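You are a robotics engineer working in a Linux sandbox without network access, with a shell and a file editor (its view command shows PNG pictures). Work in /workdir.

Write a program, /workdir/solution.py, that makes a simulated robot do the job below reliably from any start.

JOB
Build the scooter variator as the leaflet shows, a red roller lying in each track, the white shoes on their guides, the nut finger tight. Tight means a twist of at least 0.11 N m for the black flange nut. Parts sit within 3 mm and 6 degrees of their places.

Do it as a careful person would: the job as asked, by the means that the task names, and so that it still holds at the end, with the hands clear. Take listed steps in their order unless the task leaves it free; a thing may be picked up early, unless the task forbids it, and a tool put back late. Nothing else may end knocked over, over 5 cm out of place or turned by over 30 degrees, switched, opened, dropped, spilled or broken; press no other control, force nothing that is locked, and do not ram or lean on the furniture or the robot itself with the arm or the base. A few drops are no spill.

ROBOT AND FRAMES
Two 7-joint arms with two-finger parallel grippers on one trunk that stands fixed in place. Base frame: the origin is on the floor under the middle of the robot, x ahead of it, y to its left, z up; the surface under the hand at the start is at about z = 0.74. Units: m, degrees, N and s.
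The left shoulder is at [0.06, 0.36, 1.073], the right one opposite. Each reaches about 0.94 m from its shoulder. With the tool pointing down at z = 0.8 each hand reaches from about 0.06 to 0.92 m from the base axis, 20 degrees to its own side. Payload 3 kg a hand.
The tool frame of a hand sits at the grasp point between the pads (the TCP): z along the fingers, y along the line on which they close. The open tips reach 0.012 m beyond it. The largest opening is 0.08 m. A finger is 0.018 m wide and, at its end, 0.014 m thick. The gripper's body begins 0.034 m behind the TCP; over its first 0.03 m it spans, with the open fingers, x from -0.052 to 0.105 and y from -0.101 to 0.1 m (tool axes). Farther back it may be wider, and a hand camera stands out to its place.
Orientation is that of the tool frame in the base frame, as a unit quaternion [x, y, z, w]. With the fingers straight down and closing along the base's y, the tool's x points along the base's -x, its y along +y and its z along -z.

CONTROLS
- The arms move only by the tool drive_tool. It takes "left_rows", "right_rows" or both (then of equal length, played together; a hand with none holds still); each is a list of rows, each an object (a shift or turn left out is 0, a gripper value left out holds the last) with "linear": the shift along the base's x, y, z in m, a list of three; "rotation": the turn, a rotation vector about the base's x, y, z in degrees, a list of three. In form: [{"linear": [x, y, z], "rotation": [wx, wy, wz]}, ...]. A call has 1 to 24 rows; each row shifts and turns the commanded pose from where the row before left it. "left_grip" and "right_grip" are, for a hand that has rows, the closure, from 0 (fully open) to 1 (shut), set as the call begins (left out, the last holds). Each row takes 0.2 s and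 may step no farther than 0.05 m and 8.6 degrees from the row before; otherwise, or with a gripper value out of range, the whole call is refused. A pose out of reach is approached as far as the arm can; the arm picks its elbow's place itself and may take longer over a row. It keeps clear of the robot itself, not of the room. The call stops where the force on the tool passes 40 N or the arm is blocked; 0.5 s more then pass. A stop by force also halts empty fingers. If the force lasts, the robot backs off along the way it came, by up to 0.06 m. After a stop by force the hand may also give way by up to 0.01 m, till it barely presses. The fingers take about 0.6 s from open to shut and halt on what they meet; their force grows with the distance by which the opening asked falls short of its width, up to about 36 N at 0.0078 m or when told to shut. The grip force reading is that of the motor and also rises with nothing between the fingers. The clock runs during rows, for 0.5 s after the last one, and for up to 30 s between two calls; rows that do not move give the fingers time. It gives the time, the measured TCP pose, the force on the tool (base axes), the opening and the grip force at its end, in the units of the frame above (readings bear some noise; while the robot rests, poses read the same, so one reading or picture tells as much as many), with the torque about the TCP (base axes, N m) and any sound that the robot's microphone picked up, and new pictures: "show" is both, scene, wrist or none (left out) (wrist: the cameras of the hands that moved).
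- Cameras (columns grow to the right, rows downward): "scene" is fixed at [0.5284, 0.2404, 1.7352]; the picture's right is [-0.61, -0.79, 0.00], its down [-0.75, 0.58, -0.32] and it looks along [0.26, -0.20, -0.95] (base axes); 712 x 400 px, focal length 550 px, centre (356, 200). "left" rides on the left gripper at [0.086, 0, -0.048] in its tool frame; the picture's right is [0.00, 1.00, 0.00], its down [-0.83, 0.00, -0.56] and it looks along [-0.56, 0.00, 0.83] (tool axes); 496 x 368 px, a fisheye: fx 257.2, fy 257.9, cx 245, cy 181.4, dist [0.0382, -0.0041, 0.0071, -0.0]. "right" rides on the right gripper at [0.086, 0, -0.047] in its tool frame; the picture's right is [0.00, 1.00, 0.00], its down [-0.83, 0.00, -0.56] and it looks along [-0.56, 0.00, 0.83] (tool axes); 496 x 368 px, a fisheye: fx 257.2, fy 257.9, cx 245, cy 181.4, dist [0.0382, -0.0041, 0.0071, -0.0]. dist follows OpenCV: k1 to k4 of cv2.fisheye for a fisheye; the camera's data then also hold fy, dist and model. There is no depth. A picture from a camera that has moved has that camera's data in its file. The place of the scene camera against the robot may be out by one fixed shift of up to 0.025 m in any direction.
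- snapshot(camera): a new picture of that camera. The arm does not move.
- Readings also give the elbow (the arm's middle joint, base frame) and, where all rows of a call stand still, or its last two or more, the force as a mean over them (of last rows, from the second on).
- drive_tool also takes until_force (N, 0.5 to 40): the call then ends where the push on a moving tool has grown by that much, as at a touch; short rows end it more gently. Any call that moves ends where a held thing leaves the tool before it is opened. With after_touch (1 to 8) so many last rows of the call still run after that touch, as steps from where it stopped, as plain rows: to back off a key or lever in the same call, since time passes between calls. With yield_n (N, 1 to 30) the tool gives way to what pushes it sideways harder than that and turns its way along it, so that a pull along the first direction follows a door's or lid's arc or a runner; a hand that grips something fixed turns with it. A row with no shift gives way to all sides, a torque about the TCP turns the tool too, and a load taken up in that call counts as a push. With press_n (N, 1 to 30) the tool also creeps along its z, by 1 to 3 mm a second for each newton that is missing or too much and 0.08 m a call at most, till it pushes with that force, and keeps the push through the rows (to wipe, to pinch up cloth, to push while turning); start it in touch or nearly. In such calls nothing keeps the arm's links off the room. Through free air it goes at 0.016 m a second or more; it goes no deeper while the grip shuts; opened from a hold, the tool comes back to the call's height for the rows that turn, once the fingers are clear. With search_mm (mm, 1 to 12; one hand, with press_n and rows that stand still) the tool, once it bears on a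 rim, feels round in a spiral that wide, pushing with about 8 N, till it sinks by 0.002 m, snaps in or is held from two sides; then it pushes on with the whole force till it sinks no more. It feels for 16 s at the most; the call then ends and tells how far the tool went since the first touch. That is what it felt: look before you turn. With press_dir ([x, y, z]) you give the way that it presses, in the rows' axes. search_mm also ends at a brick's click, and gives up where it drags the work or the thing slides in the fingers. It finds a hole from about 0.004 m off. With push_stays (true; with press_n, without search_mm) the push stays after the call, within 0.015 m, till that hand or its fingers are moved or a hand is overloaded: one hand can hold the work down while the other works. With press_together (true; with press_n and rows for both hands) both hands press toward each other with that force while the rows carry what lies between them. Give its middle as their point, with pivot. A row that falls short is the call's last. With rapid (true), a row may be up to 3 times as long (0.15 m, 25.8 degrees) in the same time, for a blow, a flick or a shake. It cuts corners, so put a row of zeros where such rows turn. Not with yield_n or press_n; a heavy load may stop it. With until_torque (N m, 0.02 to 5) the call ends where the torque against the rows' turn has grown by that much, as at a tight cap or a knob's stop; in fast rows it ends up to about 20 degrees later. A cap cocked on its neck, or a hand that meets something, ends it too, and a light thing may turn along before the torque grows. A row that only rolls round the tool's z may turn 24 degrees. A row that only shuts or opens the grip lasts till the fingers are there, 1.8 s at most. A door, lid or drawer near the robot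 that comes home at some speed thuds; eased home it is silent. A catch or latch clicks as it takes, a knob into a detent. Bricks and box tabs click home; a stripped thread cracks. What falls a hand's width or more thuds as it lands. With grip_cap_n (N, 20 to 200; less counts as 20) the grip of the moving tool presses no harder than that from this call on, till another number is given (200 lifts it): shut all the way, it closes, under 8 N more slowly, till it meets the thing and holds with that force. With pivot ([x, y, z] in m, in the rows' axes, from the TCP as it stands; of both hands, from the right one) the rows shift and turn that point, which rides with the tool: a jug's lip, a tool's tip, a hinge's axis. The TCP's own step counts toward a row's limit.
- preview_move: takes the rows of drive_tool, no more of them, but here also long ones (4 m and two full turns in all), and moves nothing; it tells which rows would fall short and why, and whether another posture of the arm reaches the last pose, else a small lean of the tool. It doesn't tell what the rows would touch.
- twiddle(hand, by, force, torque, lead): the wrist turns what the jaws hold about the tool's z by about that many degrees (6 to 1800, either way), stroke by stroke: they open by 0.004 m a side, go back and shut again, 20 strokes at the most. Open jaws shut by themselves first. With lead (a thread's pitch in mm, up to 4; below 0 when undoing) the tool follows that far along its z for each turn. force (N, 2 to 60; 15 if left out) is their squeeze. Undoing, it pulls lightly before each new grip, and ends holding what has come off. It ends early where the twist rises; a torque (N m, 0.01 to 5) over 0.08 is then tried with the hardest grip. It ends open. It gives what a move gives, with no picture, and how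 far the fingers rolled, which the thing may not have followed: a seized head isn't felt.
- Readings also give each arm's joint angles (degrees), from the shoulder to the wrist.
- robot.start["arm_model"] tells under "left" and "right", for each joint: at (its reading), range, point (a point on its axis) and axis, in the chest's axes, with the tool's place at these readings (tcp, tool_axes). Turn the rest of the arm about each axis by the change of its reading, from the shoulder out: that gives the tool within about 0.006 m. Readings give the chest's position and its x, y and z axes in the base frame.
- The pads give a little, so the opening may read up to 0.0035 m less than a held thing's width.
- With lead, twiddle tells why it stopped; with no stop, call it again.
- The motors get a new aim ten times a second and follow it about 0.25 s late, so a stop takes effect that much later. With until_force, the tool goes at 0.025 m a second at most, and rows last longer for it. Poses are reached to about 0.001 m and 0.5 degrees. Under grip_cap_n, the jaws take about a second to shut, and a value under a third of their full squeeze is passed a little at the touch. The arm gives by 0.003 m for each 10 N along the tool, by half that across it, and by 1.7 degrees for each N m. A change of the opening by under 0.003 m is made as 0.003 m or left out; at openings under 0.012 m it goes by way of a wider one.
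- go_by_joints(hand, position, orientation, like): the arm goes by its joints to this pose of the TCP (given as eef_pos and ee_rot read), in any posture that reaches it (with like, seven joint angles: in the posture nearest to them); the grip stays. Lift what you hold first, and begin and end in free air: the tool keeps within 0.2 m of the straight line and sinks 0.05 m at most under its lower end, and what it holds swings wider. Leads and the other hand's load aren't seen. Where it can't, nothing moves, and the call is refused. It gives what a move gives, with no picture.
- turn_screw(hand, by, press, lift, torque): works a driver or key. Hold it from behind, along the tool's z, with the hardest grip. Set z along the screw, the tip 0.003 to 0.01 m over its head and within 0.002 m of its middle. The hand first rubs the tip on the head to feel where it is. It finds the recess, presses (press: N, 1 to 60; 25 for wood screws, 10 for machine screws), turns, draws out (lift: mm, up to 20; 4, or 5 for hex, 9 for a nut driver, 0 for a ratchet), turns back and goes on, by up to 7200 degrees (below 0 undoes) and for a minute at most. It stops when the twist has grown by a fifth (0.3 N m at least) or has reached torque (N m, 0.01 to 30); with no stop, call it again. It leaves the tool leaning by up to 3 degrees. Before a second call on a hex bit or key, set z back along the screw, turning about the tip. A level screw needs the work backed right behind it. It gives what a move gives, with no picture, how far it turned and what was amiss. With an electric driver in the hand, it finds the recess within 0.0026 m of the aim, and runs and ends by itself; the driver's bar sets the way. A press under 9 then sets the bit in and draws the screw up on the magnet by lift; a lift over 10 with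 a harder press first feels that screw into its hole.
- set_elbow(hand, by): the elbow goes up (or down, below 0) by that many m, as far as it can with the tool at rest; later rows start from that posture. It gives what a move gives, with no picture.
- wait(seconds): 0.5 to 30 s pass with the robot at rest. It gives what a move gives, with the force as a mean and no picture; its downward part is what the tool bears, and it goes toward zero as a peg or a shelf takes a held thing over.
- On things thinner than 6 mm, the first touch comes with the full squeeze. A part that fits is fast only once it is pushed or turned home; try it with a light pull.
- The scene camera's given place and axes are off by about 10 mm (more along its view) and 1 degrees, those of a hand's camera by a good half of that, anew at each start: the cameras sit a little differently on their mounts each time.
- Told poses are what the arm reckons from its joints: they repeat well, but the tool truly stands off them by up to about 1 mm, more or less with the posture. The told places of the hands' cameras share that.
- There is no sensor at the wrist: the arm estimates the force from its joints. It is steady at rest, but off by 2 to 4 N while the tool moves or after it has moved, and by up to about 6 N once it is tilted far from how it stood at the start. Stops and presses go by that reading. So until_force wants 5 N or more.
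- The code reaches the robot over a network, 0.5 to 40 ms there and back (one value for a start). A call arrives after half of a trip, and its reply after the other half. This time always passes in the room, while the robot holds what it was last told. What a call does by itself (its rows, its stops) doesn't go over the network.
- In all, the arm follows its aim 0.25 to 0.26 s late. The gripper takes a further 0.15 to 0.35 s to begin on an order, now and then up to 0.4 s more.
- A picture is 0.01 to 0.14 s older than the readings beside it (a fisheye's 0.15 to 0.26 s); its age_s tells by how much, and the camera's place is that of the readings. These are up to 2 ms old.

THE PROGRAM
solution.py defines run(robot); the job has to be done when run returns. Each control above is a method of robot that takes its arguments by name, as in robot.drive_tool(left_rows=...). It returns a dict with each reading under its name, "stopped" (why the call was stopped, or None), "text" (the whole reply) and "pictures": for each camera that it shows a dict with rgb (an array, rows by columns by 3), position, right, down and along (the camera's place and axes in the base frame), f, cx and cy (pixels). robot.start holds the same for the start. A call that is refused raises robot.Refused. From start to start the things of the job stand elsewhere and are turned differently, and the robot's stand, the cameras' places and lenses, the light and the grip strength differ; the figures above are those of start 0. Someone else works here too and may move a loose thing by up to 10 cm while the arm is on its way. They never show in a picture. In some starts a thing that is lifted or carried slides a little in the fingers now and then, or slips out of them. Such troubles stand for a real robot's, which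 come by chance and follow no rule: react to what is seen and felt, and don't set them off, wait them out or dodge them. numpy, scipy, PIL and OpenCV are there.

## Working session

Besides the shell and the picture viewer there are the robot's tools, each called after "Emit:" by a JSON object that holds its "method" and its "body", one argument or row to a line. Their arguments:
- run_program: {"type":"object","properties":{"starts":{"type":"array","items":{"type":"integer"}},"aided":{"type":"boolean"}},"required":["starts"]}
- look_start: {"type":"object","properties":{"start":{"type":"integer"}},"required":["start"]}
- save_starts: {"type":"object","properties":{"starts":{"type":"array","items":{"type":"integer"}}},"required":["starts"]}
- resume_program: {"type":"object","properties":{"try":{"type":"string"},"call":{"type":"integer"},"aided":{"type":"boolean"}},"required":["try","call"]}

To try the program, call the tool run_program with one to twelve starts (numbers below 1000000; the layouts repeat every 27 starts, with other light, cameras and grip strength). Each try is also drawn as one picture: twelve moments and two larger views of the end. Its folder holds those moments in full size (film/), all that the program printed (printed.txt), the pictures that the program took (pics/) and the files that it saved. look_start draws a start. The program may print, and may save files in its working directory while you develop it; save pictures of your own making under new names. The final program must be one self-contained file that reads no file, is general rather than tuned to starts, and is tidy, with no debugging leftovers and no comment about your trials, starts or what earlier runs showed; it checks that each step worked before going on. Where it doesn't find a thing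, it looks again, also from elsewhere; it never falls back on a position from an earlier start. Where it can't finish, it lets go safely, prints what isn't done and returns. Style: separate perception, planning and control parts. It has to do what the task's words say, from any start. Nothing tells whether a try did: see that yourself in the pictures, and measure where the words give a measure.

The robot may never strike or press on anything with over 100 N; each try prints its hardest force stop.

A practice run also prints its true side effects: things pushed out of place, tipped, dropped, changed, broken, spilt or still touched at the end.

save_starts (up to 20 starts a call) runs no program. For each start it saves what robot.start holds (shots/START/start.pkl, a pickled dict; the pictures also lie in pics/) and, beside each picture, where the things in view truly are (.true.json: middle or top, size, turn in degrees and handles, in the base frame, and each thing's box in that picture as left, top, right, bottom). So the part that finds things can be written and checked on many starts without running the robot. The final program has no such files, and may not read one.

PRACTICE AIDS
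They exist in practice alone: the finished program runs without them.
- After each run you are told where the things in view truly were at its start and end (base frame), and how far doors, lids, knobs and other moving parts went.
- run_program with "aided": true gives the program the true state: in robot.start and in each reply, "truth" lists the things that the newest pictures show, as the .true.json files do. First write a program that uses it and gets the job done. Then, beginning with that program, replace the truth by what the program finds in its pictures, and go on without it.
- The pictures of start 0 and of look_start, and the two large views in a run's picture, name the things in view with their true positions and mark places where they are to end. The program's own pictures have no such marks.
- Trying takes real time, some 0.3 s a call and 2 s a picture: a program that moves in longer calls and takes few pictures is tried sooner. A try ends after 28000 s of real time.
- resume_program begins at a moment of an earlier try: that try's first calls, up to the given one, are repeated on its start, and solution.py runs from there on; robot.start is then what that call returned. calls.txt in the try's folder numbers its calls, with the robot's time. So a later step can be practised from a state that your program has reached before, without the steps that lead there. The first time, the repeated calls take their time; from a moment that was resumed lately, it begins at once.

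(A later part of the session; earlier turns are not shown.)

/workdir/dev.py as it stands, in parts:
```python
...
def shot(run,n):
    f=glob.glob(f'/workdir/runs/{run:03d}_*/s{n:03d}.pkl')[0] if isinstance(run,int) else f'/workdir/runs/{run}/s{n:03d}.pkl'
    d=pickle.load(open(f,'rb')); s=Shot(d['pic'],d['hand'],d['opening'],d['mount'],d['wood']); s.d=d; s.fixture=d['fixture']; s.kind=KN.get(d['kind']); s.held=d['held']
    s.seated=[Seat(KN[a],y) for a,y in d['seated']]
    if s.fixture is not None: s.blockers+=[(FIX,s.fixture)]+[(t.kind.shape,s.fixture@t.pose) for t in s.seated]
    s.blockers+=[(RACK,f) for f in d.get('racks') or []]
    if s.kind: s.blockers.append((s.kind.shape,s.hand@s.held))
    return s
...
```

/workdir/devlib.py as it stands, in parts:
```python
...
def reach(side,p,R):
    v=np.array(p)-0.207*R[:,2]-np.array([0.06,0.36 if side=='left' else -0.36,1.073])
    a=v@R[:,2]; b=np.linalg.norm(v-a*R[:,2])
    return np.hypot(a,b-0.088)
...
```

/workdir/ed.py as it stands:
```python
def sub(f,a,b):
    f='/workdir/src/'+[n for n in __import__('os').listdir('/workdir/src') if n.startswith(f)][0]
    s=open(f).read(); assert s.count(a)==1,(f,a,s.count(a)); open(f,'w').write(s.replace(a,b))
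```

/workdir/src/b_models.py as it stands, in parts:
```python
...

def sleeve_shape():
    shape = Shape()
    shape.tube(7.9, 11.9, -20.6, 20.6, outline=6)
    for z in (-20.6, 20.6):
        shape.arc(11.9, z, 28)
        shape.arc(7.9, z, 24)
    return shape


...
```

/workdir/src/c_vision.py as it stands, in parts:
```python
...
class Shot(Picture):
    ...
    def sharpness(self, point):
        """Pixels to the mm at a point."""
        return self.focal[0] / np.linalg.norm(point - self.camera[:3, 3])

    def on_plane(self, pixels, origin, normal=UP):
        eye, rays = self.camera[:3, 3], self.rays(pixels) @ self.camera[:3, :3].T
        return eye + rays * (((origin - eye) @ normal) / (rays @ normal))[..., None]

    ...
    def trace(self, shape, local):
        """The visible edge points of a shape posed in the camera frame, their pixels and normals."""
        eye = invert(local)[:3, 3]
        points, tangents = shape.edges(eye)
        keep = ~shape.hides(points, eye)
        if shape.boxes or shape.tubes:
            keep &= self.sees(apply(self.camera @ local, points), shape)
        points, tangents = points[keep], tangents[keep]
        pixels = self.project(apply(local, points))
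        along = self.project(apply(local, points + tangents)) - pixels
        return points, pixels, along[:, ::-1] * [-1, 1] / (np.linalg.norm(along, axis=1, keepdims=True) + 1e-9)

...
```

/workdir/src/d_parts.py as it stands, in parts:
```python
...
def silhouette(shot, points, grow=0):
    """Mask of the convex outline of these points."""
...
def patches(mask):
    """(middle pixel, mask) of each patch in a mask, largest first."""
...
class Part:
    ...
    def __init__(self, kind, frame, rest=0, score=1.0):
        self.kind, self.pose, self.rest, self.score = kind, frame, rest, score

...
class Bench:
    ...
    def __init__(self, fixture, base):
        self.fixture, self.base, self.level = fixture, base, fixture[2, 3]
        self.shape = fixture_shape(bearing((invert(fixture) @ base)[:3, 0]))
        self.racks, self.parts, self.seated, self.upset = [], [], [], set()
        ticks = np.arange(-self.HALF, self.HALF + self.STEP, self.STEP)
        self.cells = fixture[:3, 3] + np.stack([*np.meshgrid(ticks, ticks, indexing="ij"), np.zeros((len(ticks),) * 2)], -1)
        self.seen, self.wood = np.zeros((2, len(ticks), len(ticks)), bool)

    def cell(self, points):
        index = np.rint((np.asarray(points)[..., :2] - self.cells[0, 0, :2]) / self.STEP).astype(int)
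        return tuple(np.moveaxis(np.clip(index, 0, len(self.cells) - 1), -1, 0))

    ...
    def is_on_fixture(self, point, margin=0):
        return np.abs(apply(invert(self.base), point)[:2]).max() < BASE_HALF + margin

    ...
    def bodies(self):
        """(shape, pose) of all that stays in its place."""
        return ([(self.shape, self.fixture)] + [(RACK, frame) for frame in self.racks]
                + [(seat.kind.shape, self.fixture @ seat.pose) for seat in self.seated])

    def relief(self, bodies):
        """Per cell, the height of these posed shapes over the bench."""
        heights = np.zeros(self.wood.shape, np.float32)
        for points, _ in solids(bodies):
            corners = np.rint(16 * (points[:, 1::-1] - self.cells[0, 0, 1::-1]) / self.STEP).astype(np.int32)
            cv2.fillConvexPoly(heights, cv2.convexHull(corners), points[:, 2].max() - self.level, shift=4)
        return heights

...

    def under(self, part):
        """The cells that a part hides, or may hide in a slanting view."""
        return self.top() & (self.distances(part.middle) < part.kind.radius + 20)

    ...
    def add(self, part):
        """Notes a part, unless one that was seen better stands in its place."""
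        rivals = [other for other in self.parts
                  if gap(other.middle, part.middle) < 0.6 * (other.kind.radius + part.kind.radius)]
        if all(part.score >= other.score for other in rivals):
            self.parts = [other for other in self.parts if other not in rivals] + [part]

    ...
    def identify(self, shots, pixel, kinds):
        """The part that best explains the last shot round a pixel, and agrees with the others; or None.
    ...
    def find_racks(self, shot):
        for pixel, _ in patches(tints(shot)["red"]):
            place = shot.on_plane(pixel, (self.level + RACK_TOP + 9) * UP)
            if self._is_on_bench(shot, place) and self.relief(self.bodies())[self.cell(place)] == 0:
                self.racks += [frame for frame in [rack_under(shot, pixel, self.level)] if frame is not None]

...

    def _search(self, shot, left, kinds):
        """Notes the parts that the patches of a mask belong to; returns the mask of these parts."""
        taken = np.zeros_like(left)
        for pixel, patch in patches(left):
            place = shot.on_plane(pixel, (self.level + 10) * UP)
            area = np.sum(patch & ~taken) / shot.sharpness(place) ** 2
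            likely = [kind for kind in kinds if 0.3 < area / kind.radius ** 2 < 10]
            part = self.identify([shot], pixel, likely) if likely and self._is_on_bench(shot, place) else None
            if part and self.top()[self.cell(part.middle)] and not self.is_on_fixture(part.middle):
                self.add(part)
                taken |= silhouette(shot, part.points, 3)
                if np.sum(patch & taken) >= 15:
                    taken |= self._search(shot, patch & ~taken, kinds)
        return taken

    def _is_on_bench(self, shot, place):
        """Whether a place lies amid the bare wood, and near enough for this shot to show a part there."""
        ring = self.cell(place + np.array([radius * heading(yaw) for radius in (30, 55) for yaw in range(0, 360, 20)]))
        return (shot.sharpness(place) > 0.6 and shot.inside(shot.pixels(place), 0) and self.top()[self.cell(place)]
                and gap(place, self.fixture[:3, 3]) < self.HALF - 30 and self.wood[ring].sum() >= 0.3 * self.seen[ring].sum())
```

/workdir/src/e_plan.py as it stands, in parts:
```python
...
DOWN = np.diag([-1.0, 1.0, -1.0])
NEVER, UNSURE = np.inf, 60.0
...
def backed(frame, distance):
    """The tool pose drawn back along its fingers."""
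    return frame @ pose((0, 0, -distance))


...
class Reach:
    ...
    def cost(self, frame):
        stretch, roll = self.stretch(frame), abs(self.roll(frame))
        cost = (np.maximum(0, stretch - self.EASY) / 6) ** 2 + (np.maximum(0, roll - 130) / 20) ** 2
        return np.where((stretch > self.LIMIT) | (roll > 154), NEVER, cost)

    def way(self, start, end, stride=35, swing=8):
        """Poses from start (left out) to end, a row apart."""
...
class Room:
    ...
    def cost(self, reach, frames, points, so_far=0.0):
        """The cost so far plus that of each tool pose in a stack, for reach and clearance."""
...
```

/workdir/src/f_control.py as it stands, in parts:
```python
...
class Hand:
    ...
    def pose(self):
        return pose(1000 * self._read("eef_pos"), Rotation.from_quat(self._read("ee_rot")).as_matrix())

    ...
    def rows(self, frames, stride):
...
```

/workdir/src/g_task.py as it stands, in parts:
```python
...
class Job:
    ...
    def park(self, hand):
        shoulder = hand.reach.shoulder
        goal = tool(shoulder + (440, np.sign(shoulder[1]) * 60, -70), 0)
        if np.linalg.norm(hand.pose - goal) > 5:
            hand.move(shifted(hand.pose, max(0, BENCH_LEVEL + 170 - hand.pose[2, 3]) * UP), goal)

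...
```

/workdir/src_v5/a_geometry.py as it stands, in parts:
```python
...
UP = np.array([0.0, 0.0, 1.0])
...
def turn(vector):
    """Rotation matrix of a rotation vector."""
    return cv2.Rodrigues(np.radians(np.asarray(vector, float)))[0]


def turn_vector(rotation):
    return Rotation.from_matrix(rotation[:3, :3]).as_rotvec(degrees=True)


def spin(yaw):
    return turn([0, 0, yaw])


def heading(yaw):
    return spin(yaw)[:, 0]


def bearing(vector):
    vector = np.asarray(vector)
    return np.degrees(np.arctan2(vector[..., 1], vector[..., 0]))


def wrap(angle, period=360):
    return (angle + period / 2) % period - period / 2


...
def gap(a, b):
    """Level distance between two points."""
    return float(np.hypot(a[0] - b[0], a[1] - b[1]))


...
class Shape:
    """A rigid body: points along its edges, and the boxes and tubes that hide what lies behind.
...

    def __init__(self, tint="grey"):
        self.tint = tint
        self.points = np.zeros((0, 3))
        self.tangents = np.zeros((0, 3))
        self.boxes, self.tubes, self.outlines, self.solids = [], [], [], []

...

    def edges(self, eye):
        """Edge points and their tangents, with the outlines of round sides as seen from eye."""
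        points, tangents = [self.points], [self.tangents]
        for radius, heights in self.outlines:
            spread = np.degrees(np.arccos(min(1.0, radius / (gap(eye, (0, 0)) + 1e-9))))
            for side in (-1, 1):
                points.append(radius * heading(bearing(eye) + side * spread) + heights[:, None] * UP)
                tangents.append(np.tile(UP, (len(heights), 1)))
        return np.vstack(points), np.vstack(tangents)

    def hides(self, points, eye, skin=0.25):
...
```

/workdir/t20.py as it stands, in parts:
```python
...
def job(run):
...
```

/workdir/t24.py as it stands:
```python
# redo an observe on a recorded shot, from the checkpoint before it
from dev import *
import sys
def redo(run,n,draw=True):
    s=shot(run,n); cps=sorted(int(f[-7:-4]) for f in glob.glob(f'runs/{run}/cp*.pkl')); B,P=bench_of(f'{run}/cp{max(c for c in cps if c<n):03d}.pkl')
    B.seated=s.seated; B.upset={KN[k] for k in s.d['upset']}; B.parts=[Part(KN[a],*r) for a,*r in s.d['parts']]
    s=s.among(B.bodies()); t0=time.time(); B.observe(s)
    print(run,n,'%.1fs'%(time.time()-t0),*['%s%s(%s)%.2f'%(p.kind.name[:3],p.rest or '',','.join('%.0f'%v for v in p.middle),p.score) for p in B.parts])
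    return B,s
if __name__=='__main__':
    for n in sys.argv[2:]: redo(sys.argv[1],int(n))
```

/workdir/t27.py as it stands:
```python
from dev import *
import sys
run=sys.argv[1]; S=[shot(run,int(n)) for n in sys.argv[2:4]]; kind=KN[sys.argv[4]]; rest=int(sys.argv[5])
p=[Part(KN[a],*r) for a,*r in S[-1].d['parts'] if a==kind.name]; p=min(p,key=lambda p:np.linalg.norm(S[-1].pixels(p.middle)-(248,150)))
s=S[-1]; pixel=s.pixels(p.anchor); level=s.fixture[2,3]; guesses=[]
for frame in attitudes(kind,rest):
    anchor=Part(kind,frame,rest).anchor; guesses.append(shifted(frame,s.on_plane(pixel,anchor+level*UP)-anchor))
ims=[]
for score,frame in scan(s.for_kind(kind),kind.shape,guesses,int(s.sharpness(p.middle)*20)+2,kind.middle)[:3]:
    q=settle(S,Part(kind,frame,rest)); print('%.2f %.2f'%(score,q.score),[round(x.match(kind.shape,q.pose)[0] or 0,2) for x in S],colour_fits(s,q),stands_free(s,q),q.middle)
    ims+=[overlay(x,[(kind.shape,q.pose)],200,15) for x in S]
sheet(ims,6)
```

View /workdir/tmp/a.png

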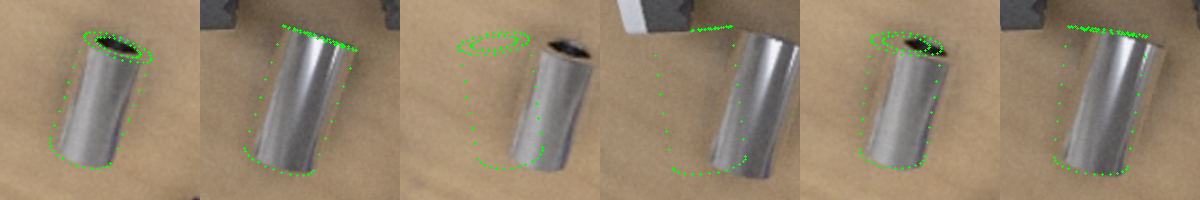

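```bash
cd /workdir; python - <<'EOF'
from ed import sub
sub('a','''    def __init__(self, tint="grey"):
        self.tint = tint
''','''    def __init__(self, tint="grey", shiny=False):
        self.tint, self.shiny = tint, shiny
''')
sub('a','''    def edges(self, eye):
        """Edge points and their tangents, with the outlines of round sides as seen from eye."""
        points, tangents = [self.points], [self.tangents]
        for radius, heights in self.outlines:
            spread = np.degrees(np.arccos(min(1.0, radius / (gap(eye, (0, 0)) + 1e-9))))
            for side in (-1, 1):
                points.append(radius * heading(bearing(eye) + side * spread) + heights[:, None] * UP)
                tangents.append(np.tile(UP, (len(heights), 1)))
        return np.vstack(points), np.vstack(tangents)
''','''    def edges(self, eye, up):
        """Edge points and their tangents, with the outlines of round sides as seen from eye.
        A shiny side that lies level shows best where it mirrors the horizon."""
        points, tangents = [self.points], [self.tangents]
        for (radius, heights), side in itertools.product(self.outlines, (-1, 1)):
            lines = [(bearing(eye) + side * np.degrees(np.arccos(min(1.0, radius / (gap(eye, (0, 0)) + 1e-9)))), heights)]
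            if self.shiny and abs(up[2]) < 0.5:
                lines.append((bearing(up) + wrap(bearing(eye) - bearing(up)) / 2 + side * 45,
                              np.linspace(heights[0], heights[-1], 4 * len(heights))))
            for yaw, along in lines:
                points.append(radius * heading(yaw) + along[:, None] * UP)
                tangents.append(np.tile(UP, (len(along), 1)))
        return np.vstack(points), np.vstack(tangents)
''')
sub('c','points, tangents = shape.edges(eye)','points, tangents = shape.edges(eye, (self.camera @ local)[2, :3])')
sub('b','''def sleeve_shape():
    shape = Shape()''','''def sleeve_shape():
    shape = Shape(shiny=True)''')
s=open('src/d_parts.py').read()
a=s.index('    def _search(')
s=s[:a]+'''    def _search(self, shot, left, kinds):
        """Notes the parts that the patches of a mask belong to; returns the mask of these parts."""
        taken, inland = np.zeros_like(left), self.inland(max([kind.radius for kind in kinds] + [0]))
        for pixel, patch in patches(left):
            place = shot.on_plane(pixel, (self.level + 10) * UP)
            area = np.sum(patch & ~taken) / shot.sharpness(place) ** 2
            likely = [kind for kind in kinds if 0.3 < area / kind.radius ** 2 < 10]
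            if not likely or shot.sharpness(place) < 0.6 or inland[self.cell(place)] == 0:
                continue
            part = self.identify([shot], pixel, likely)
            if part and inland[self.cell(part.middle)] > 5 and not self.is_on_fixture(part.middle):
                self.add(part)
                taken |= silhouette(shot, part.points, 3)
                if np.sum(patch & taken) >= 15:
                    taken |= self._search(shot, patch & ~taken, kinds)
        return taken
'''
open('src/d_parts.py','w').write(s)
sub('d','''    def under(self, part):''','''    def inland(self, radius):
        """Per cell, how far it lies within the bare wood; a hole that a part of this radius explains counts as wood."""
        def distance_from(mask):
            return cv2.distanceTransform((~mask).astype(np.uint8), cv2.DIST_L2, 5) * self.STEP

        beyond = distance_from(self.wood | (self.relief(self.bodies()) > 0)) > radius + 16
        beyond[[0, -1]] = beyond[:, [0, -1]] = True
        return np.maximum(distance_from(beyond) - radius - 16, 0)

    def under(self, part):''')
sub('d','''            if self._is_on_bench(shot, place) and self.relief(self.bodies())[self.cell(place)] == 0:''',
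'''            if shot.sharpness(place) > 0.6 and self.inland(20)[self.cell(place)] > 10 and not self.relief(self.bodies())[self.cell(place)]:''')
EOF
export OMP_NUM_THREADS=1; python t27.py 028_start2 207 209 sleeve 1; python t24.py 028_start2 63 69 71 | cut -c1-200; python t20.py 025_start8 025_start9 025_start10 025_start11 022_start2 022_start6 022_start7 020_start4 026_start13 026_start1| cut -c1-230
cat > hook6.py <<'EOF'
def hook(job):
    rng = np.random.default_rng(1); out = []
    for hand in (job.fitter, job.helper): job.park(hand)
    for hand in (job.helper, job.fitter):
        n = 0
        while n < 170:
            p = np.array([rng.uniform(600, 900), rng.uniform(-330, 130) if hand is job.helper else rng.uniform(-150, 420), 758])
            tilt = rng.choice([52, 52, 44, 36, -34, -34]); f = pose(p, spin(rng.uniform(0, 360)) @ DOWN @ turn((0, tilt, 0)))
            if hand is job.helper and n == 0: tilt = 52; f = pose((693, -68, 756), spin(188) @ DOWN @ turn((0, 52, 0)))
            if hand.reach.cost(f) == NEVER or hand.reach.cost(backed(f, 105)) == NEVER: continue
            n += 1; here = hand.pose; rows = []
            for there in hand.reach.way(here, backed(f, 105), 60, 14)[:21] + [backed(f, 105), backed(f, 50), f]:
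                rows.append({"linear": ((there[:3, 3] - here[:3, 3]) / 1000).tolist(), "rotation": turn_vector(there[:3, :3] @ here[:3, :3].T).tolist()}); here = there
            try: t = job.robot._r.preview_move(**{hand.side + '_rows': rows})['text']
            except Exception as e: t = 'EXC ' + str(e)
            out.append((hand.side, f, tilt, len(rows), t))
    _pk.dump(out, open('previews.pkl', 'wb')); raise SystemExit
EOF
python build.py "{'hook':'hook6.py'}"
```

```text
0.54 0.59 [0.64, 0.54] True True [692.81 -68.16 752.08]
0.44 0.43 [0.44, 0.43] True True [693.86 -70.17 752.05]
0.35 0.43 [0.43, 0.42] True True [692.6  -67.04 752.08]
028_start2 63 0.9s rol(756,329,757)0.77 rol(856,328,757)0.68 rol(755,379,757)0.73 rol(857,286,757)0.69 rol(855,379,757)0.68 rol(755,279,757)0.76 ram(828,-125,743)0.83 nut(712,-263,746)0.75 sho(768,-29
028_start2 69 8.9s rol(756,329,757)0.77 rol(856,328,757)0.68 rol(755,379,757)0.73 rol(857,286,757)0.69 rol(855,379,757)0.68 rol(755,279,757)0.76 ram(828,-125,743)0.83 nut(712,-263,746)0.75 sho(768,-29
028_start2 71 0.1s rol(756,329,757)0.77 rol(856,328,757)0.68 rol(755,379,757)0.73 rol(857,286,757)0.69 rol(855,379,757)0.68 rol(755,279,757)0.76 ram(828,-125,743)0.83 nut(712,-263,746)0.75 sho(768,-29
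025_start8 12s R(855.6,329.6,89.9)0.68 R(755.9,329.5,90.2)0.69 sle:0.69/1 ram:0.71/3 rol:0.73/2 rol:0.75/1 rol:0.74/2 rol:0.70/1 rol:0.71/1 rol:0.72/1 sho:0.68/2 sho:0.64/2 sho:0.61/2 nut:0.73/2 FALSE 
025_start9 11s R(854.6,330.8,90.3)0.72 R(755.0,330.8,89.7)0.70 sle:0.70/1 ram:0.77/3 rol:0.72/1 rol:0.77/1 rol:0.73/1 rol:0.72/2 rol:0.67/2 rol:0.71/1 sho:0.68/3 sho:0.62/2 sho:0.65/2 nut:0.82/2 FALSE 
025_start10 12s R(754.6,329.5,90.2)0.74 R(854.7,329.3,90.0)0.64 sle:0.64/2 ram:0.74/5 rol:0.74/1 rol:0.80/0 rol:0.76/0 rol:0.67/2 rol:0.71/1 rol:0.67/1 sho:0.66/1 sho:0.60/1 sho:0.62/1 nut:0.76/0 FALSE 
025_start11 9s R(854.3,330.2,90.2)0.73 R(754.8,329.5,89.7)0.73 sle:0.75/1 ram:0.83/4 rol:0.77/1 rol:0.76/1 rol:0.77/1 rol:0.71/1 rol:0.75/1 rol:0.72/1 sho:0.67/2 sho:0.68/2 sho:0.68/2 nut:0.78/1 FALSE 
022_start2 10s R(855.4,329.1,90.1)0.72 R(756.1,329.4,89.3)0.67 sle:0.68/1 ram:0.83/4 rol:0.73/1 rol:0.74/1 rol:0.75/2 rol:0.68/2 rol:0.69/1 rol:0.68/1 sho:0.69/1 sho:0.63/1 sho:0.64/1 nut:0.69/0 FALSE 
022_start6 12s R(855.7,329.2,90.3)0.71 R(756.0,329.3,89.6)0.70 sle:0.82/2 ram:0.74/4 rol:0.74/2 rol:0.76/2 rol:0.76/2 rol:0.71/2 rol:0.71/1 rol:0.69/1 sho:0.63/2 sho:0.89/2 sho:0.67/2 nut:0.75/0 FALSE 
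022_start7 9s R(855.2,329.4,90.0)0.69 R(755.5,329.3,90.0)0.71 sle:0.74/1 ram:0.75/4 rol:0.76/2 rol:0.79/2 rol:0.78/1 rol:0.70/1 rol:0.68/1 rol:0.74/2 sho:0.63/2 sho:0.69/2 sho:0.65/1 nut:0.78/0 FALSE 
020_start4 16s R(855.1,331.8,89.9)0.66 R(755.3,331.3,90.2)0.69 sle:0.70/2 ram:0.64/4 rol:0.74/1 rol:0.74/2 rol:0.76/2 rol:0.68/1 rol:0.69/2 rol:0.71/2 sho:0.60/3 sho:0.61/2 sho:0.58/2 nut:0.77/3 FALSE 
026_start13 9s R(755.7,329.2,90.2)0.77 R(855.6,329.2,90.0)0.73 sle:0.72/1 ram:0.72/4 rol:0.76/1 rol:0.74/1 rol:0.68/1 rol:0.71/1 rol:0.74/1 rol:0.72/1 sho:0.64/2 sho:0.66/2 sho:0.68/1 nut:0.79/1 FALSE 
026_start1 10s R(854.8,331.6,90.0)0.72 R(755.2,330.5,90.2)0.76 sle:0.64/2 ram:0.63/3 rol:0.76/2 rol:0.78/2 rol:0.80/2 rol:0.68/2 rol:0.73/2 rol:0.71/2 sho:0.62/3 sho:0.66/3 sho:0.64/3 nut:0.78/3 FALSE 
2186 lines
```

Emit:
{"method": "run_program", "body": {
  "starts": [2],
  "aided": true
}}

```text
start 2: the program ran to its end; ended at 6 s after 342 calls; force stops 0; side effects: none; picture: runs/029_start2/film.png
truly, at the start (base frame, m): pulley sleeve middle [0.683, -0.128, 0.761], turned -104.0 degrees; ramp plate middle [0.828, -0.126, 0.747], turned -90.0 degrees; red roller weight middle [0.755, 0.38, 0.757], turned -90.0 degrees; red roller weight middle [0.755, 0.33, 0.757], turned -90.0 degrees; red roller weight middle [0.754, 0.28, 0.757], turned -90.0 degrees; red roller weight middle [0.855, 0.38, 0.757], turned -90.0 degrees; red roller weight middle [0.857, 0.33, 0.757], turned -90.0 degrees; red roller weight middle [0.857, 0.287, 0.757], turned -87.0 degrees; white guide shoe middle [0.711, -0.201, 0.749], turned 17.0 degrees; white guide shoe middle [0.745, -0.123, 0.749], turned -2.0 degrees; white guide shoe middle [0.769, -0.292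, 0.749], turned 3.0 degrees; black flange nut middle [0.712, -0.263, 0.746], turned -102.0 degrees; black damper rubber middle [0.685, -0.492, 0.754], turned -90.0 degrees
truly, at the end (base frame, m): pulley sleeve middle [0.683, -0.128, 0.761], turned -104.0 degrees; ramp plate middle [0.828, -0.126, 0.747], turned -90.0 degrees; red roller weight middle [0.755, 0.38, 0.757], turned -90.0 degrees; red roller weight middle [0.755, 0.33, 0.757], turned -90.0 degrees; red roller weight middle [0.754, 0.28, 0.757], turned -90.0 degrees; red roller weight middle [0.855, 0.38, 0.757], turned -90.0 degrees; red roller weight middle [0.857, 0.33, 0.757], turned -90.0 degrees; red roller weight middle [0.857, 0.287, 0.757], turned -87.0 degrees; white guide shoe middle [0.711, -0.201, 0.749], turned 17.0 degrees; white guide shoe middle [0.745, -0.123, 0.749], turned -2.0 degrees; white guide shoe middle [0.769, -0.292, 0.749], turned 3.0 degrees; black flange nut middle [0.712, -0.263, 0.746], turned -102.0 degrees; black damper rubber middle [0.685, -0.492, 0.754], turned -90.0 degrees; black damper rubber middle [0.685, -0.577, 0.754], turned -90.0 degrees; black damper rubber middle [0.81, -0.492, 0.754], turned -90.0 degrees; black damper rubber middle [0.81, -0.577, 0.754], turned -90.0 degrees
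```

```bash
cd /workdir; ls; wc -l src/*.py; ls runs | tail -20
```

```text
__pycache__
build.py
cfg.txt
crop.py
dev.py
devlib.py
ed.py
edge.py
fitfix.py
fitparts.py
geo.py
hook1.py
hook2.py
hook3.py
hook4.py
hook5.py
hook6.py
lg.py
mont.py
pics
runs
sh2.py
shots
show.py
solution.py
src
src_v1
src_v2
src_v3
src_v4
src_v5
start0
t1.py
t10.py
t11.py
t12.py
t13.py
t14.py
t15.py
t16.py
t17.py
t18.py
t19.py
t2.py
t20.py
t21.py
t22.py
t23.py
t24.py
t25.py
t26.py
t27.py
t3.py
t4.py
t5.py
t6.py
t7.py
t8.py
t9.py
tmp
   169 src/a_geometry.py
   218 src/b_models.py
   289 src/c_vision.py
   447 src/d_parts.py
   399 src/e_plan.py
   139 src/f_control.py
   415 src/g_task.py
   110 src/z_debug.py
  2186 total
022_start6
022_start7
022_start8
022_start9
023_start10
024_start10
025_start10
025_start11
025_start8
025_start9
026_start0
026_start1
026_start12
026_start13
027_start0
027_start13
027_start2
027_start5
028_start2
029_start2
```

```bash
cd /workdir; cat src/e_plan.py
```

```text
# ======================================================================================
# Planning: reach, clearance, grasps and ways
# ======================================================================================

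DOWN = np.diag([-1.0, 1.0, -1.0])
NEVER, UNSURE = np.inf, 60.0
LEAST_TILT, MOST_TILT, CAMERA_SLANT = -34, 52, 34


def tool(position, yaw, tilt=0, toward=0):
    """A tool pose: fingers down, turned by yaw, then tilted so that they point toward a heading."""
    return pose(position, turn(-tilt * heading(toward + 90)) @ spin(yaw) @ DOWN)


def backed(frame, distance):
    """The tool pose drawn back along its fingers."""
    return frame @ pose((0, 0, -distance))


def lowest_tip(frame):
    return frame[..., 2, 3] + FINGER_TIP * frame[..., 2, 2] - 9 * abs(frame[..., 2, 0])


def body_points():
    """Points on the palm, the box behind it, the camera on its mast and the wrist's housing."""
    across, narrow = np.linspace(-105, 105, 17), (-20, -7, 7, 20)
    return np.vstack([lattice((-23, -8, 8, 23), across, [-34]), lattice((-30, 30), across, [-60]),
                      lattice((-34, 34), across, [-95]), lattice((-52, -40), narrow, [-44]), lattice([-54], narrow, (-65, -88))]
                     + [lattice([x], narrow, [z]) for x, z in ((45, -76), (60, -68), (76, -57), (86, -52), (95, -47), (106, -62))]
                     + [62 * heading(yaw) + z * UP for yaw in range(0, 360, 30) for z in (-108, -160)])


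BODY = body_points()


@functools.lru_cache(maxsize=None)
def hand_points(opening):
    """Points all over the side of the hand that can meet something, in the tool frame."""
    sections = (9, 0, 14.5, FINGER_TIP), (9, 0, 14.5, -4), (10, 14, 24, -6), (12, 24, 31, -16)
    return np.vstack([BODY] + [lattice(np.linspace(-x, x, 5), side * (opening / 2 + np.linspace(inner, outer, 4)), [z])
                               for (x, inner, outer, z), side in itertools.product(sections, (-1, 1))])


class Reach:
    """What one arm can reach, and the way its tool takes between two poses. Takes stacks of poses too."""

    WRIST, OFFSET, EASY, LIMIT = 207.0, 88.0, 696.0, 711.0

    def __init__(self, side, chest):
        self.side = side
        sign = 1 if side == "left" else -1
        self.shoulder = chest + (60, 360 * sign, 0)
        self.mid_roll = -45 * sign

    def wrist(self, frame):
        axis = frame[..., :3, 2]
        back = frame[..., :3, 3] - self.WRIST * axis
        inward = np.cross(axis, np.cross(self.shoulder - back, axis))
        return back + self.OFFSET * inward / np.linalg.norm(inward, axis=-1, keepdims=True)

    def stretch(self, frame):
        return np.linalg.norm(self.wrist(frame) - self.shoulder, axis=-1)

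    def roll(self, frame):
        """The tool's yaw, lean aside, from the middle of the wrist's range."""
        x, z = frame[..., :3, 0], frame[..., :3, 2]
        level = x[..., :2] + x[..., 2:] * z[..., :2] / (1.001 - z[..., 2:])
        return wrap(bearing(-level) - bearing(frame[..., :3, 3] - self.shoulder) - self.mid_roll)

    def yaw(self, frame):
        """The tool's yaw as the wrist would wind to it."""
        return bearing(frame[..., :3, 3] - self.shoulder) + self.mid_roll + self.roll(frame)

    def cost(self, frame):
        stretch, roll = self.stretch(frame), abs(self.roll(frame))
        cost = (np.maximum(0, stretch - self.EASY) / 6) ** 2 + (np.maximum(0, roll - 130) / 20) ** 2
        return np.where((stretch > self.LIMIT) | (roll > 154), NEVER, cost)

    def way(self, start, end, stride=35, swing=8):
        """Poses from start (left out) to end, a row apart."""
        lean_a, lean_b = (turn_vector(turn_onto(-UP, frame[:3, 2])) for frame in (start, end))
        yaw_a, yaw_b, shift = self.yaw(start), self.yaw(end), end[:3, 3] - start[:3, 3]
        count = int(max(np.linalg.norm(shift) / stride, (abs(yaw_b - yaw_a) + np.linalg.norm(lean_b - lean_a)) / swing)) + 1
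        return [pose(start[:3, 3] + shift * t, turn(lean_a + (lean_b - lean_a) * t) @ spin(yaw_a + (yaw_b - yaw_a) * t) @ DOWN)
                for t in np.arange(1, count) / count] + [end]


class Room:
    """The free space over the bench, leaving out the part that is being handled."""

    def __init__(self, bench, without=None):
        self.bench = bench
        known, unknown = bench.heights(without)
        self.maps = bench.level + np.array([np.maximum(bench.spread(known, a), bench.spread(unknown, b))
                                            for a, b in ((0, 0), (7, 0), (7, 8), (14, 8))])
        self.tight, self.wide = self.maps[0], bench.spread(self.maps[0], 48)

    def headroom(self, frame, points, loose=False):
        """The least height of the hand's points over what lies under them, or near them if loose.
        The points on the hand's body are far apart, and each stands for a wider patch."""
        layer, points = (points[:, 2] < -30) + 2 * loose, apply(frame, points)
        return np.min(points[..., 2] - self.maps[(layer, *self.bench.cell(points))], -1)

    def cost(self, reach, frames, points, so_far=0.0):
        """The cost so far plus that of each tool pose in a stack, for reach and clearance."""
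        wrist = reach.wrist(frames)
        costs = np.where(wrist[:, 2] - 65 > self.wide[self.bench.cell(wrist)], so_far + reach.cost(frames), NEVER)
        left = costs < NEVER
        costs[left] += np.where(self.headroom(frames[left], points) < 1.5, NEVER, 0)
        left = costs < NEVER
        costs[left] += 0.2 * np.clip(6 - self.headroom(frames[left], points, True), 0, 10)
        return costs

    def entry_cost(self, reach, frames, opening, so_far=0.0):
        """The same for open fingers that come up to each pose along their length."""
        costs = self.cost(reach, frames, hand_points(opening), so_far)
        for back in (12, 24, 60):
            left = costs < NEVER
            costs[left] = np.maximum(costs[left], self.cost(reach, backed(frames[left], back), hand_points(opening), so_far))
        return costs

    def route(self, reach, start, end, points):
        """Poses to pass from start to end, no higher over the bench than it takes to clear all."""
        way = np.array([start] + reach.way(start, end, 12, 5))
        levels = np.maximum(way[:, 2, 3] + 14 - self.headroom(way, points, True), min(start[2, 3], end[2, 3]))
        levels[[0, -1]] = np.maximum(levels[[0, -1]], (start[2, 3], end[2, 3]))
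        apart = np.abs(np.subtract.outer(np.arange(len(way)), np.arange(len(way))))
        way[:, 2, 3] = (levels - 14 * np.maximum(apart - 3, 0)).max(1)
        return [*way[:-1:3], way[-1], end]


class Grasp:
    """A way to hold a part: the fingers close along a direction, on either side of a point.

    tips is the height of the finger tips over that point, offset the distance by which the point
    sits toward the camera, and tilt the turn that lifts the camera. cant lifts one finger and skew
    turns both about the vertical; the part gives way to these two as the fingers shut."""

    def __init__(self, part, closing, width, point, tips, tilt=0, offset=0, cant=0, skew=0):
        self.kind, self.part_pose, self.width = part.kind, part.pose, width
        self.tilt, self.offset, self.cant, self.skew = tilt, offset, cant, skew
        self.opening = width + 12 + round(abs(skew) / 4)
        self.awkwardness = abs(tilt) / 12 + abs(cant) / 4 + abs(skew) / 6 + 15 * abs(closing[2]) + max(0, tips) / 2
        across = np.cross(UP, closing) / np.hypot(*closing[:2])
        square = pose(rotation=np.c_[across, closing, np.cross(across, closing)] @ turn((0, tilt, 0)))
        square[:3, 3] = point - apply(square, (offset, 0, 5))
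        square[2, 3] += point[2] + tips - lowest_tip(square)
        self.held = invert(square) @ part.pose
        self.pose = pose(point, spin(skew) @ turn(cant * across)) @ pose(-point) @ square

    def is_square(self):
        """Whether nothing wider than meant comes between the fingers."""
        x, y, z = apply(self.held, self.kind.shape.points).T
        return not np.any((abs(x) < 9) & (z < FINGER_TIP) & (abs(y) > self.width / 2 + 1))

    def aim_at(self, part):
        """Follows the part to where it has been found to lie."""
        off = invert(part.pose) @ self.part_pose
        part_pose = part.pose @ self.kind.equal(bearing(off[:3, 0]), off[2, 2] < 0)
        self.pose, self.part_pose = part_pose @ invert(self.part_pose) @ self.pose, part_pose


def fitting_grasps(part):
    """The ways to hold a part, lying the usual way, that leave its lower portion free to go in."""
    directions, width, _ = part.kind.pinches[0]
    tips = {SLEEVE: 9, ROLLER: -2.5, PLATE: 2.5, SHOE: 0.5, NUT: -2}[part.kind]
    if part.kind is ROLLER:
        styles = [(0, offset, cant) for offset in (-4.5, 4.5) for cant in (0, 3, -3, 6, -6, 9, -9)]
    else:
        styles = [(tilt,) for tilt in ((0,) if part.kind is NUT else (0, 6, -6, 12, -12, 18, -18))]
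    return [Grasp(part, part.pose[:3, :3] @ direction, width, part.middle, tips, *style)
            for direction in directions for style in styles]


def moving_grasps(part, styles):
    """The ways to hold a part, however it lies, in these styles: (depth, tilt, offset, cant, skew).
    The finger tips go down by depth from its middle; on a round side they have to pass that."""
    found, heights = [], part.points[:, 2]
    for directions, width, height in part.kind.pinches:
        point, is_round = apply(part.pose, height * UP), len(directions) > 6
        for closing, (depth, *style) in itertools.product(np.array(directions) @ part.pose[:3, :3].T, styles):
            tips = max(-depth, heights.min() + 2.8 + (width / 2 + 21) * abs(closing[2]) - point[2])
            if abs(closing[2]) < 0.55 and tips < (-2 if is_round else heights.max() - 4 - point[2]):
                if not (is_round and any(style[3:])):
                    found.append(Grasp(part, closing, width, point, tips, *style))
    return [grasp for grasp in found if grasp.is_square()]


CARRYING = list(itertools.product([7], (0, 10, -10, 20, -20, 28, 36, 44), [0], [0], (0, 10, -10, 20, -20)))
CRAMPED = list(itertools.product((7, 3, -1, -4), (0, 16, -16, 32, -32), (0, 6, -6), (0, 12, -12), (0, 16, -16)))
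TURNING = [(7, MOST_TILT, offset) for offset in (0, 4, 8)]


def releases(kind, held):
    """(cost, rest, tool pose) for each way to let go of a held part so that it comes to lie at the origin.
    Where there is no sure way, it is the least unsure one."""
    ways = []
    for rest, (frame, _) in enumerate(kind.rests):
        up, back = frame[2, :3], -held[2, :3]
        like = held @ kind.equal(bearing(back) - bearing(up), up[2] * back[2] < -1e-3)
        up = like[:3, :3] @ up
        tilt = np.clip(bearing((-up[2], up[0])), LEAST_TILT, MOST_TILT)
        cant = np.clip(np.degrees(up[1]), -4, 4)
        hand_up = turn((0, -tilt, 0)) @ turn((cant, 0, 0)) @ -UP
        lean = angle_between(up, hand_up)
        hand = pose(rotation=frame[:3, :3] @ like[:3, :3].T @ turn_onto(hand_up, up))
        hand[:3, 3] = apply(frame, kind.middle) - apply(hand @ like, kind.middle)
        hand[2, 3] -= apply(hand @ like, kind.shape.points)[:, 2].min()
        drop = max(0, 2 - apply(hand, hand_points(30))[:, 2].min())
        sure = lean < (kind.basin if rest == 0 else min(kind.basin, 12)) and drop < kind.basin / 3
        ways.append(((4 * lean + 6 * drop) / kind.basin + UNSURE * (not sure), rest, shifted(hand, drop * UP)))
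    return [way for way in ways if way[0] < UNSURE] or [min(ways, key=lambda way: way[0])]


class Seat:
    """A part's place in the variator, in the pulley's frame.

    narrows are the heights over the seat at which the part has to be lined up with something, floor
    the lowest level to which the finger tips may go. The part is lowered toward the height depth,
    and is in if it comes within slack of that. equals are the turns of the part, in its own frame,
    that leave it just as well seated."""

    TRACK_FINGERS = 23.0

    def __init__(self, kind, yaw=0):
        self.kind, self.yaw = kind, yaw
        position, rotation, self.narrows, self.floor, self.depth, self.slack = {
            SLEEVE: ((0, 0, 33), (0, 0, 0), (SHAFT_TOP - 12,), 47.0, -2.5, 6.0),
            ROLLER: ((26.0, 0, 38.0), (90, 0, 0), (20.0,), 46.3, 0.0, 1.3),
            PLATE: ((0, 0, 54), (0, 0, 0), (SHAFT_TOP - 54, GUIDE_TOP - 55), 0.0, -2.5, 5.5),
            SHOE: ((40.1, 0, 50.3), (0, 0, 0), (GUIDE_TOP - 50.3,), 0.0, -3.5, 6.0),
            NUT: ((0, 0, 68.3), (0, 0, 0), (SHAFT_TOP - 68.3,), 0.0, 6.7, 4.5)}[kind]
        self.pose = pose(rotation=spin(yaw)) @ pose(position, turn(rotation))
        self.entry = self.narrows[0]
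        self.equals = np.array([kind.equal(angle, flipped) for flipped in (False, True)[:1 + (kind is ROLLER)]
                                for angle in range(0, 360, kind.period or (3 if kind is ROLLER else 15))])

    def holds(self, frame):
        """Whether a part at this pose sits right."""
        off = invert(self.pose) @ frame
        twist = abs(wrap(bearing(off[:3, 0]), self.kind.period)) if self.kind in (PLATE, SHOE) else 0
        return (np.linalg.norm(apply(off, self.kind.middle) - self.kind.middle) < 2.2
                and max(angle_between(off[:3, 2], UP), twist) < 5)

    def tool_pose(self, fixture, equal, held, height=0):
        """The tool pose that holds the part at a height over the seat, as far as the fingers may go down.
        Over a track, the fingers keep between the shaft and the guides."""
        frame = pose(height * UP) @ self.pose @ equal @ invert(held)
        frame[..., 2, 3] += np.maximum(0, self.floor - lowest_tip(frame))
        if self.kind is ROLLER:
            radius = (frame[..., :3, 3] + 9 * frame[..., :3, 2]) @ heading(self.yaw)
            frame = shifted(frame, np.multiply.outer(self.TRACK_FINGERS - radius, heading(self.yaw)))
        return fixture @ frame

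    def cost(self, fixture, frames, held):
        """How ill each tool pose in a stack suits this seat."""
        local = invert(fixture @ pose(rotation=spin(self.yaw))) @ frames
        tilt, inward = np.degrees(np.arccos(np.clip(-local[:, 2, 2], -1, 1))), local[:, 0, 0] < 0
        if self.kind is ROLLER:
            radius = (local @ held)[:, 0, 3]
            return np.where((tilt < 10) & (radius > 25.7) & (radius < 33), tilt / 5 + 0.5 * inward, NEVER)
        if self.kind is SHOE:
            return 3.0 * inward
        askew = (tilt > 2) | (np.hypot(local[:, 0, 3], local[:, 1, 3]) > 2)
        return np.where(askew & (self.kind is NUT), NEVER, 0.5 * (1 + frames[:, 0, 0]))


class Planner:
    """Chooses viewpoints, grasps, and places to set a part down within the fitting hand's reach.
    It keeps away from the tool poses at which a grasp has come to nothing."""

    def __init__(self, bench, fitter, helper):
        self.bench, self.fitter, self.helper = bench, fitter, helper
        self.letdowns = []

    def tries(self, part):
        return sum(gap(frame[:3, 3], part.middle) < 15 for frame in self.letdowns)

    def viewpoint(self, reach, here, mount, target, distance, slant=0):
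        """(cost, tool pose) from which the camera looks down on a target, at this slant or a little more."""
        yaws, extras = np.array(list(itertools.product(range(0, 360, 20), (0, 12, 24)))).T
        frames = np.array([pose(rotation=spin(yaw) @ DOWN @ turn((0, CAMERA_SLANT - slant - extra, 0)))
                           for yaw, extra in zip(yaws, extras)])
        frames[:, :3, 3] = target - apply(frames @ mount, [(0, 0, distance)])[:, 0]
        frames[:, 2, 3] += np.maximum(0, 16 - Room(self.bench).headroom(frames, hand_points(80), True))
        costs = (reach.cost(frames) + extras / 8 + abs(reach.yaw(frames) - reach.yaw(here)) / 200
                 + np.linalg.norm(frames[:, :3, 3] - here[:3, 3], axis=1) / 400)
        return costs.min(), frames[costs.argmin()]

    def picks(self, reach, room, grasps):
        """(cost, grasp) for those of the grasps that this arm can make, best first."""
        found = []
        for opening in {grasp.opening for grasp in grasps}:
            alike = [grasp for grasp in grasps if grasp.opening == opening]
            frames = np.array([grasp.pose for grasp in alike])
            costs = room.entry_cost(reach, frames, opening)
            for frame in self.letdowns:
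                off = invert(frame) @ frames
                costs += 6 * (np.linalg.norm(off[:, :3, 3], axis=1) < 12) * (np.trace(off, axis1=1, axis2=2) > 3.9)
            found += [(cost + grasp.awkwardness, grasp) for cost, grasp in zip(costs, alike) if cost < NEVER]
        return sorted(found, key=lambda item: item[0])

    def seating(self, room, seat, held):
        """(cost, equal): the best of the seat's equal turns for a part held this way."""
        frames = seat.tool_pose(self.bench.fixture, seat.equals, held)
        costs = room.cost(self.fitter, frames, BODY, seat.cost(self.bench.fixture, frames, held))
        return costs.min(), seat.equals[costs.argmin()]

    def fitting(self, part, seat):
        """(cost, grasp) with which the fitting hand can take the part straight to its seat."""
        room, best = Room(self.bench, part), (NEVER, None)
        for cost, grasp in self.picks(self.fitter, room, fitting_grasps(part) if part.rest == 0 else []):
            if cost < best[0]:
                cost += self.seating(room, seat, grasp.held)[0]
            if cost < best[0]:
                best = cost, grasp
        return best

    def spots(self, room, part):
        """A stack of poses on free places within the fitting hand's reach, and their costs."""
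        bench = self.bench
        bare = (bench.wood | bench.under(part)) & (room.tight < bench.level + 1)
        margin = cv2.distanceTransform(bare.astype(np.uint8), cv2.DIST_L2, 5) * bench.STEP - part.kind.radius
        found = [(gap(place, part.middle) / 80 + max(0, 45 - free) / 20, pose(place, spin(yaw)))
                 for place, free in zip(bench.cells[::8, ::8].reshape(-1, 3), margin[::8, ::8].ravel())
                 if free > 14 and self.fitter.stretch(tool(place + 15 * UP, 0)) < Reach.EASY for yaw in range(0, 360, 30)]
        return np.reshape([spot for _, spot in found], (-1, 4, 4)), np.array([cost for cost, _ in found])

    def prospects(self, room, seat, rest, spots):
        """For each spot, the cost of the next step with a part that lies there this way:
        fitting it, or else turning it over."""
        kind = seat.kind
        part = Part(kind, kind.rests[rest][0], rest)
        if rest == 0:
            steps = [(grasp.awkwardness + self.seating(room, seat, grasp.held)[0], self.fitter, grasp)
                     for grasp in fitting_grasps(part)]
        else:
            steps = [(grasp.awkwardness + cost, reach, grasp) for grasp in moving_grasps(part, TURNING)
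                     for cost, after, _ in releases(kind, grasp.held)
                     if cost < UNSURE and kind.quarter_turns(after) < kind.quarter_turns(rest)
                     for reach in (self.fitter, self.helper)]
        costs = [room.entry_cost(reach, spots @ grasp.pose, grasp.opening + 4, cost)
                 for cost, reach, grasp in sorted(steps, key=lambda step: round(step[0], 2))[:10]]
        return np.min(costs + [np.full(len(spots), NEVER)], 0)

    def landing(self, room, part, seat, holds):
        """(reach, grasp, tool pose, part): the best of these holds (cost, reach, grasp, held), where
        to let go with it, and how the part will then lie; or None."""
        kind, best, prospects = part.kind, (NEVER, None), {}
        spots, spot_costs = self.spots(room, part)
        ways = [(cost + extra + 20 * kind.quarter_turns(rest), reach, grasp, held, rest, frame)
                for cost, reach, grasp, held in holds for extra, rest, frame in releases(kind, held)]
        for cost, reach, grasp, held, rest, frame in sorted(ways, key=lambda way: way[0]):
            if cost + 1.5 > best[0] or len(spots) == 0:
                break
            if rest not in prospects:
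                prospects[rest] = spot_costs + self.prospects(room, seat, rest, spots)
            frames = spots @ frame
            costs = cost + prospects[rest] + abs(reach.yaw(frames) - reach.yaw(part.pose @ invert(held))) / 120
            costs = room.cost(reach, frames, hand_points(grasp.opening), np.where(costs < best[0], costs, NEVER))
            if costs.min() < best[0]:
                k = costs.argmin()
                best = costs[k], (reach, grasp, frames[k], Part(kind, spots[k] @ kind.rests[rest][0], rest))
        return best[1]

    def ferrying(self, part, seat):
        """The landing for a part that can't be fitted as it lies."""
        room = Room(self.bench, part)
        for styles in (CARRYING + (TURNING if part.rest != 0 else []), CRAMPED):
            grasps, holds = moving_grasps(part, styles), {}
            for reach in (self.helper, self.fitter):
                for cost, grasp in self.picks(reach, room, grasps):
                    outcome = tuple(rest for _, rest, _ in releases(part.kind, grasp.held)) if grasp.tilt == MOST_TILT else ()
                    holds.setdefault((reach.side, grasp.tilt, grasp.offset, grasp.width, outcome), (cost, reach, grasp, grasp.held))
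            plan = self.landing(room, part, seat, holds.values())
            if plan is not None:
                return plan
        return None

    def next_move(self, parts, seat):
        """(reach, part, grasp, landing) for the part that is best taken next, or None.
        Without a landing, the part goes straight to the seat."""
        def rank(option):
            cost, _, part = option
            in_the_way = gap(part.middle, self.bench.fixture[:3, 3]) < 60
            return not in_the_way, self.tries(part), part.score < SURE_MATCH, cost, part.rest != 0, -part.score

        for _, grasp, part in sorted([(*self.fitting(part, seat), part) for part in parts], key=rank):
            if grasp is not None:
                return self.fitter, part, grasp, None
            plan = self.ferrying(part, seat)
            if plan is not None:
                return plan[0], part, plan[1], plan[2:]
        return None

    def on_flats(self, nut):
        """The grasp on the nut that leaves the wrist most room to turn it."""
        return min(fitting_grasps(nut), key=lambda grasp: abs(self.fitter.roll(grasp.pose) - 30))
```

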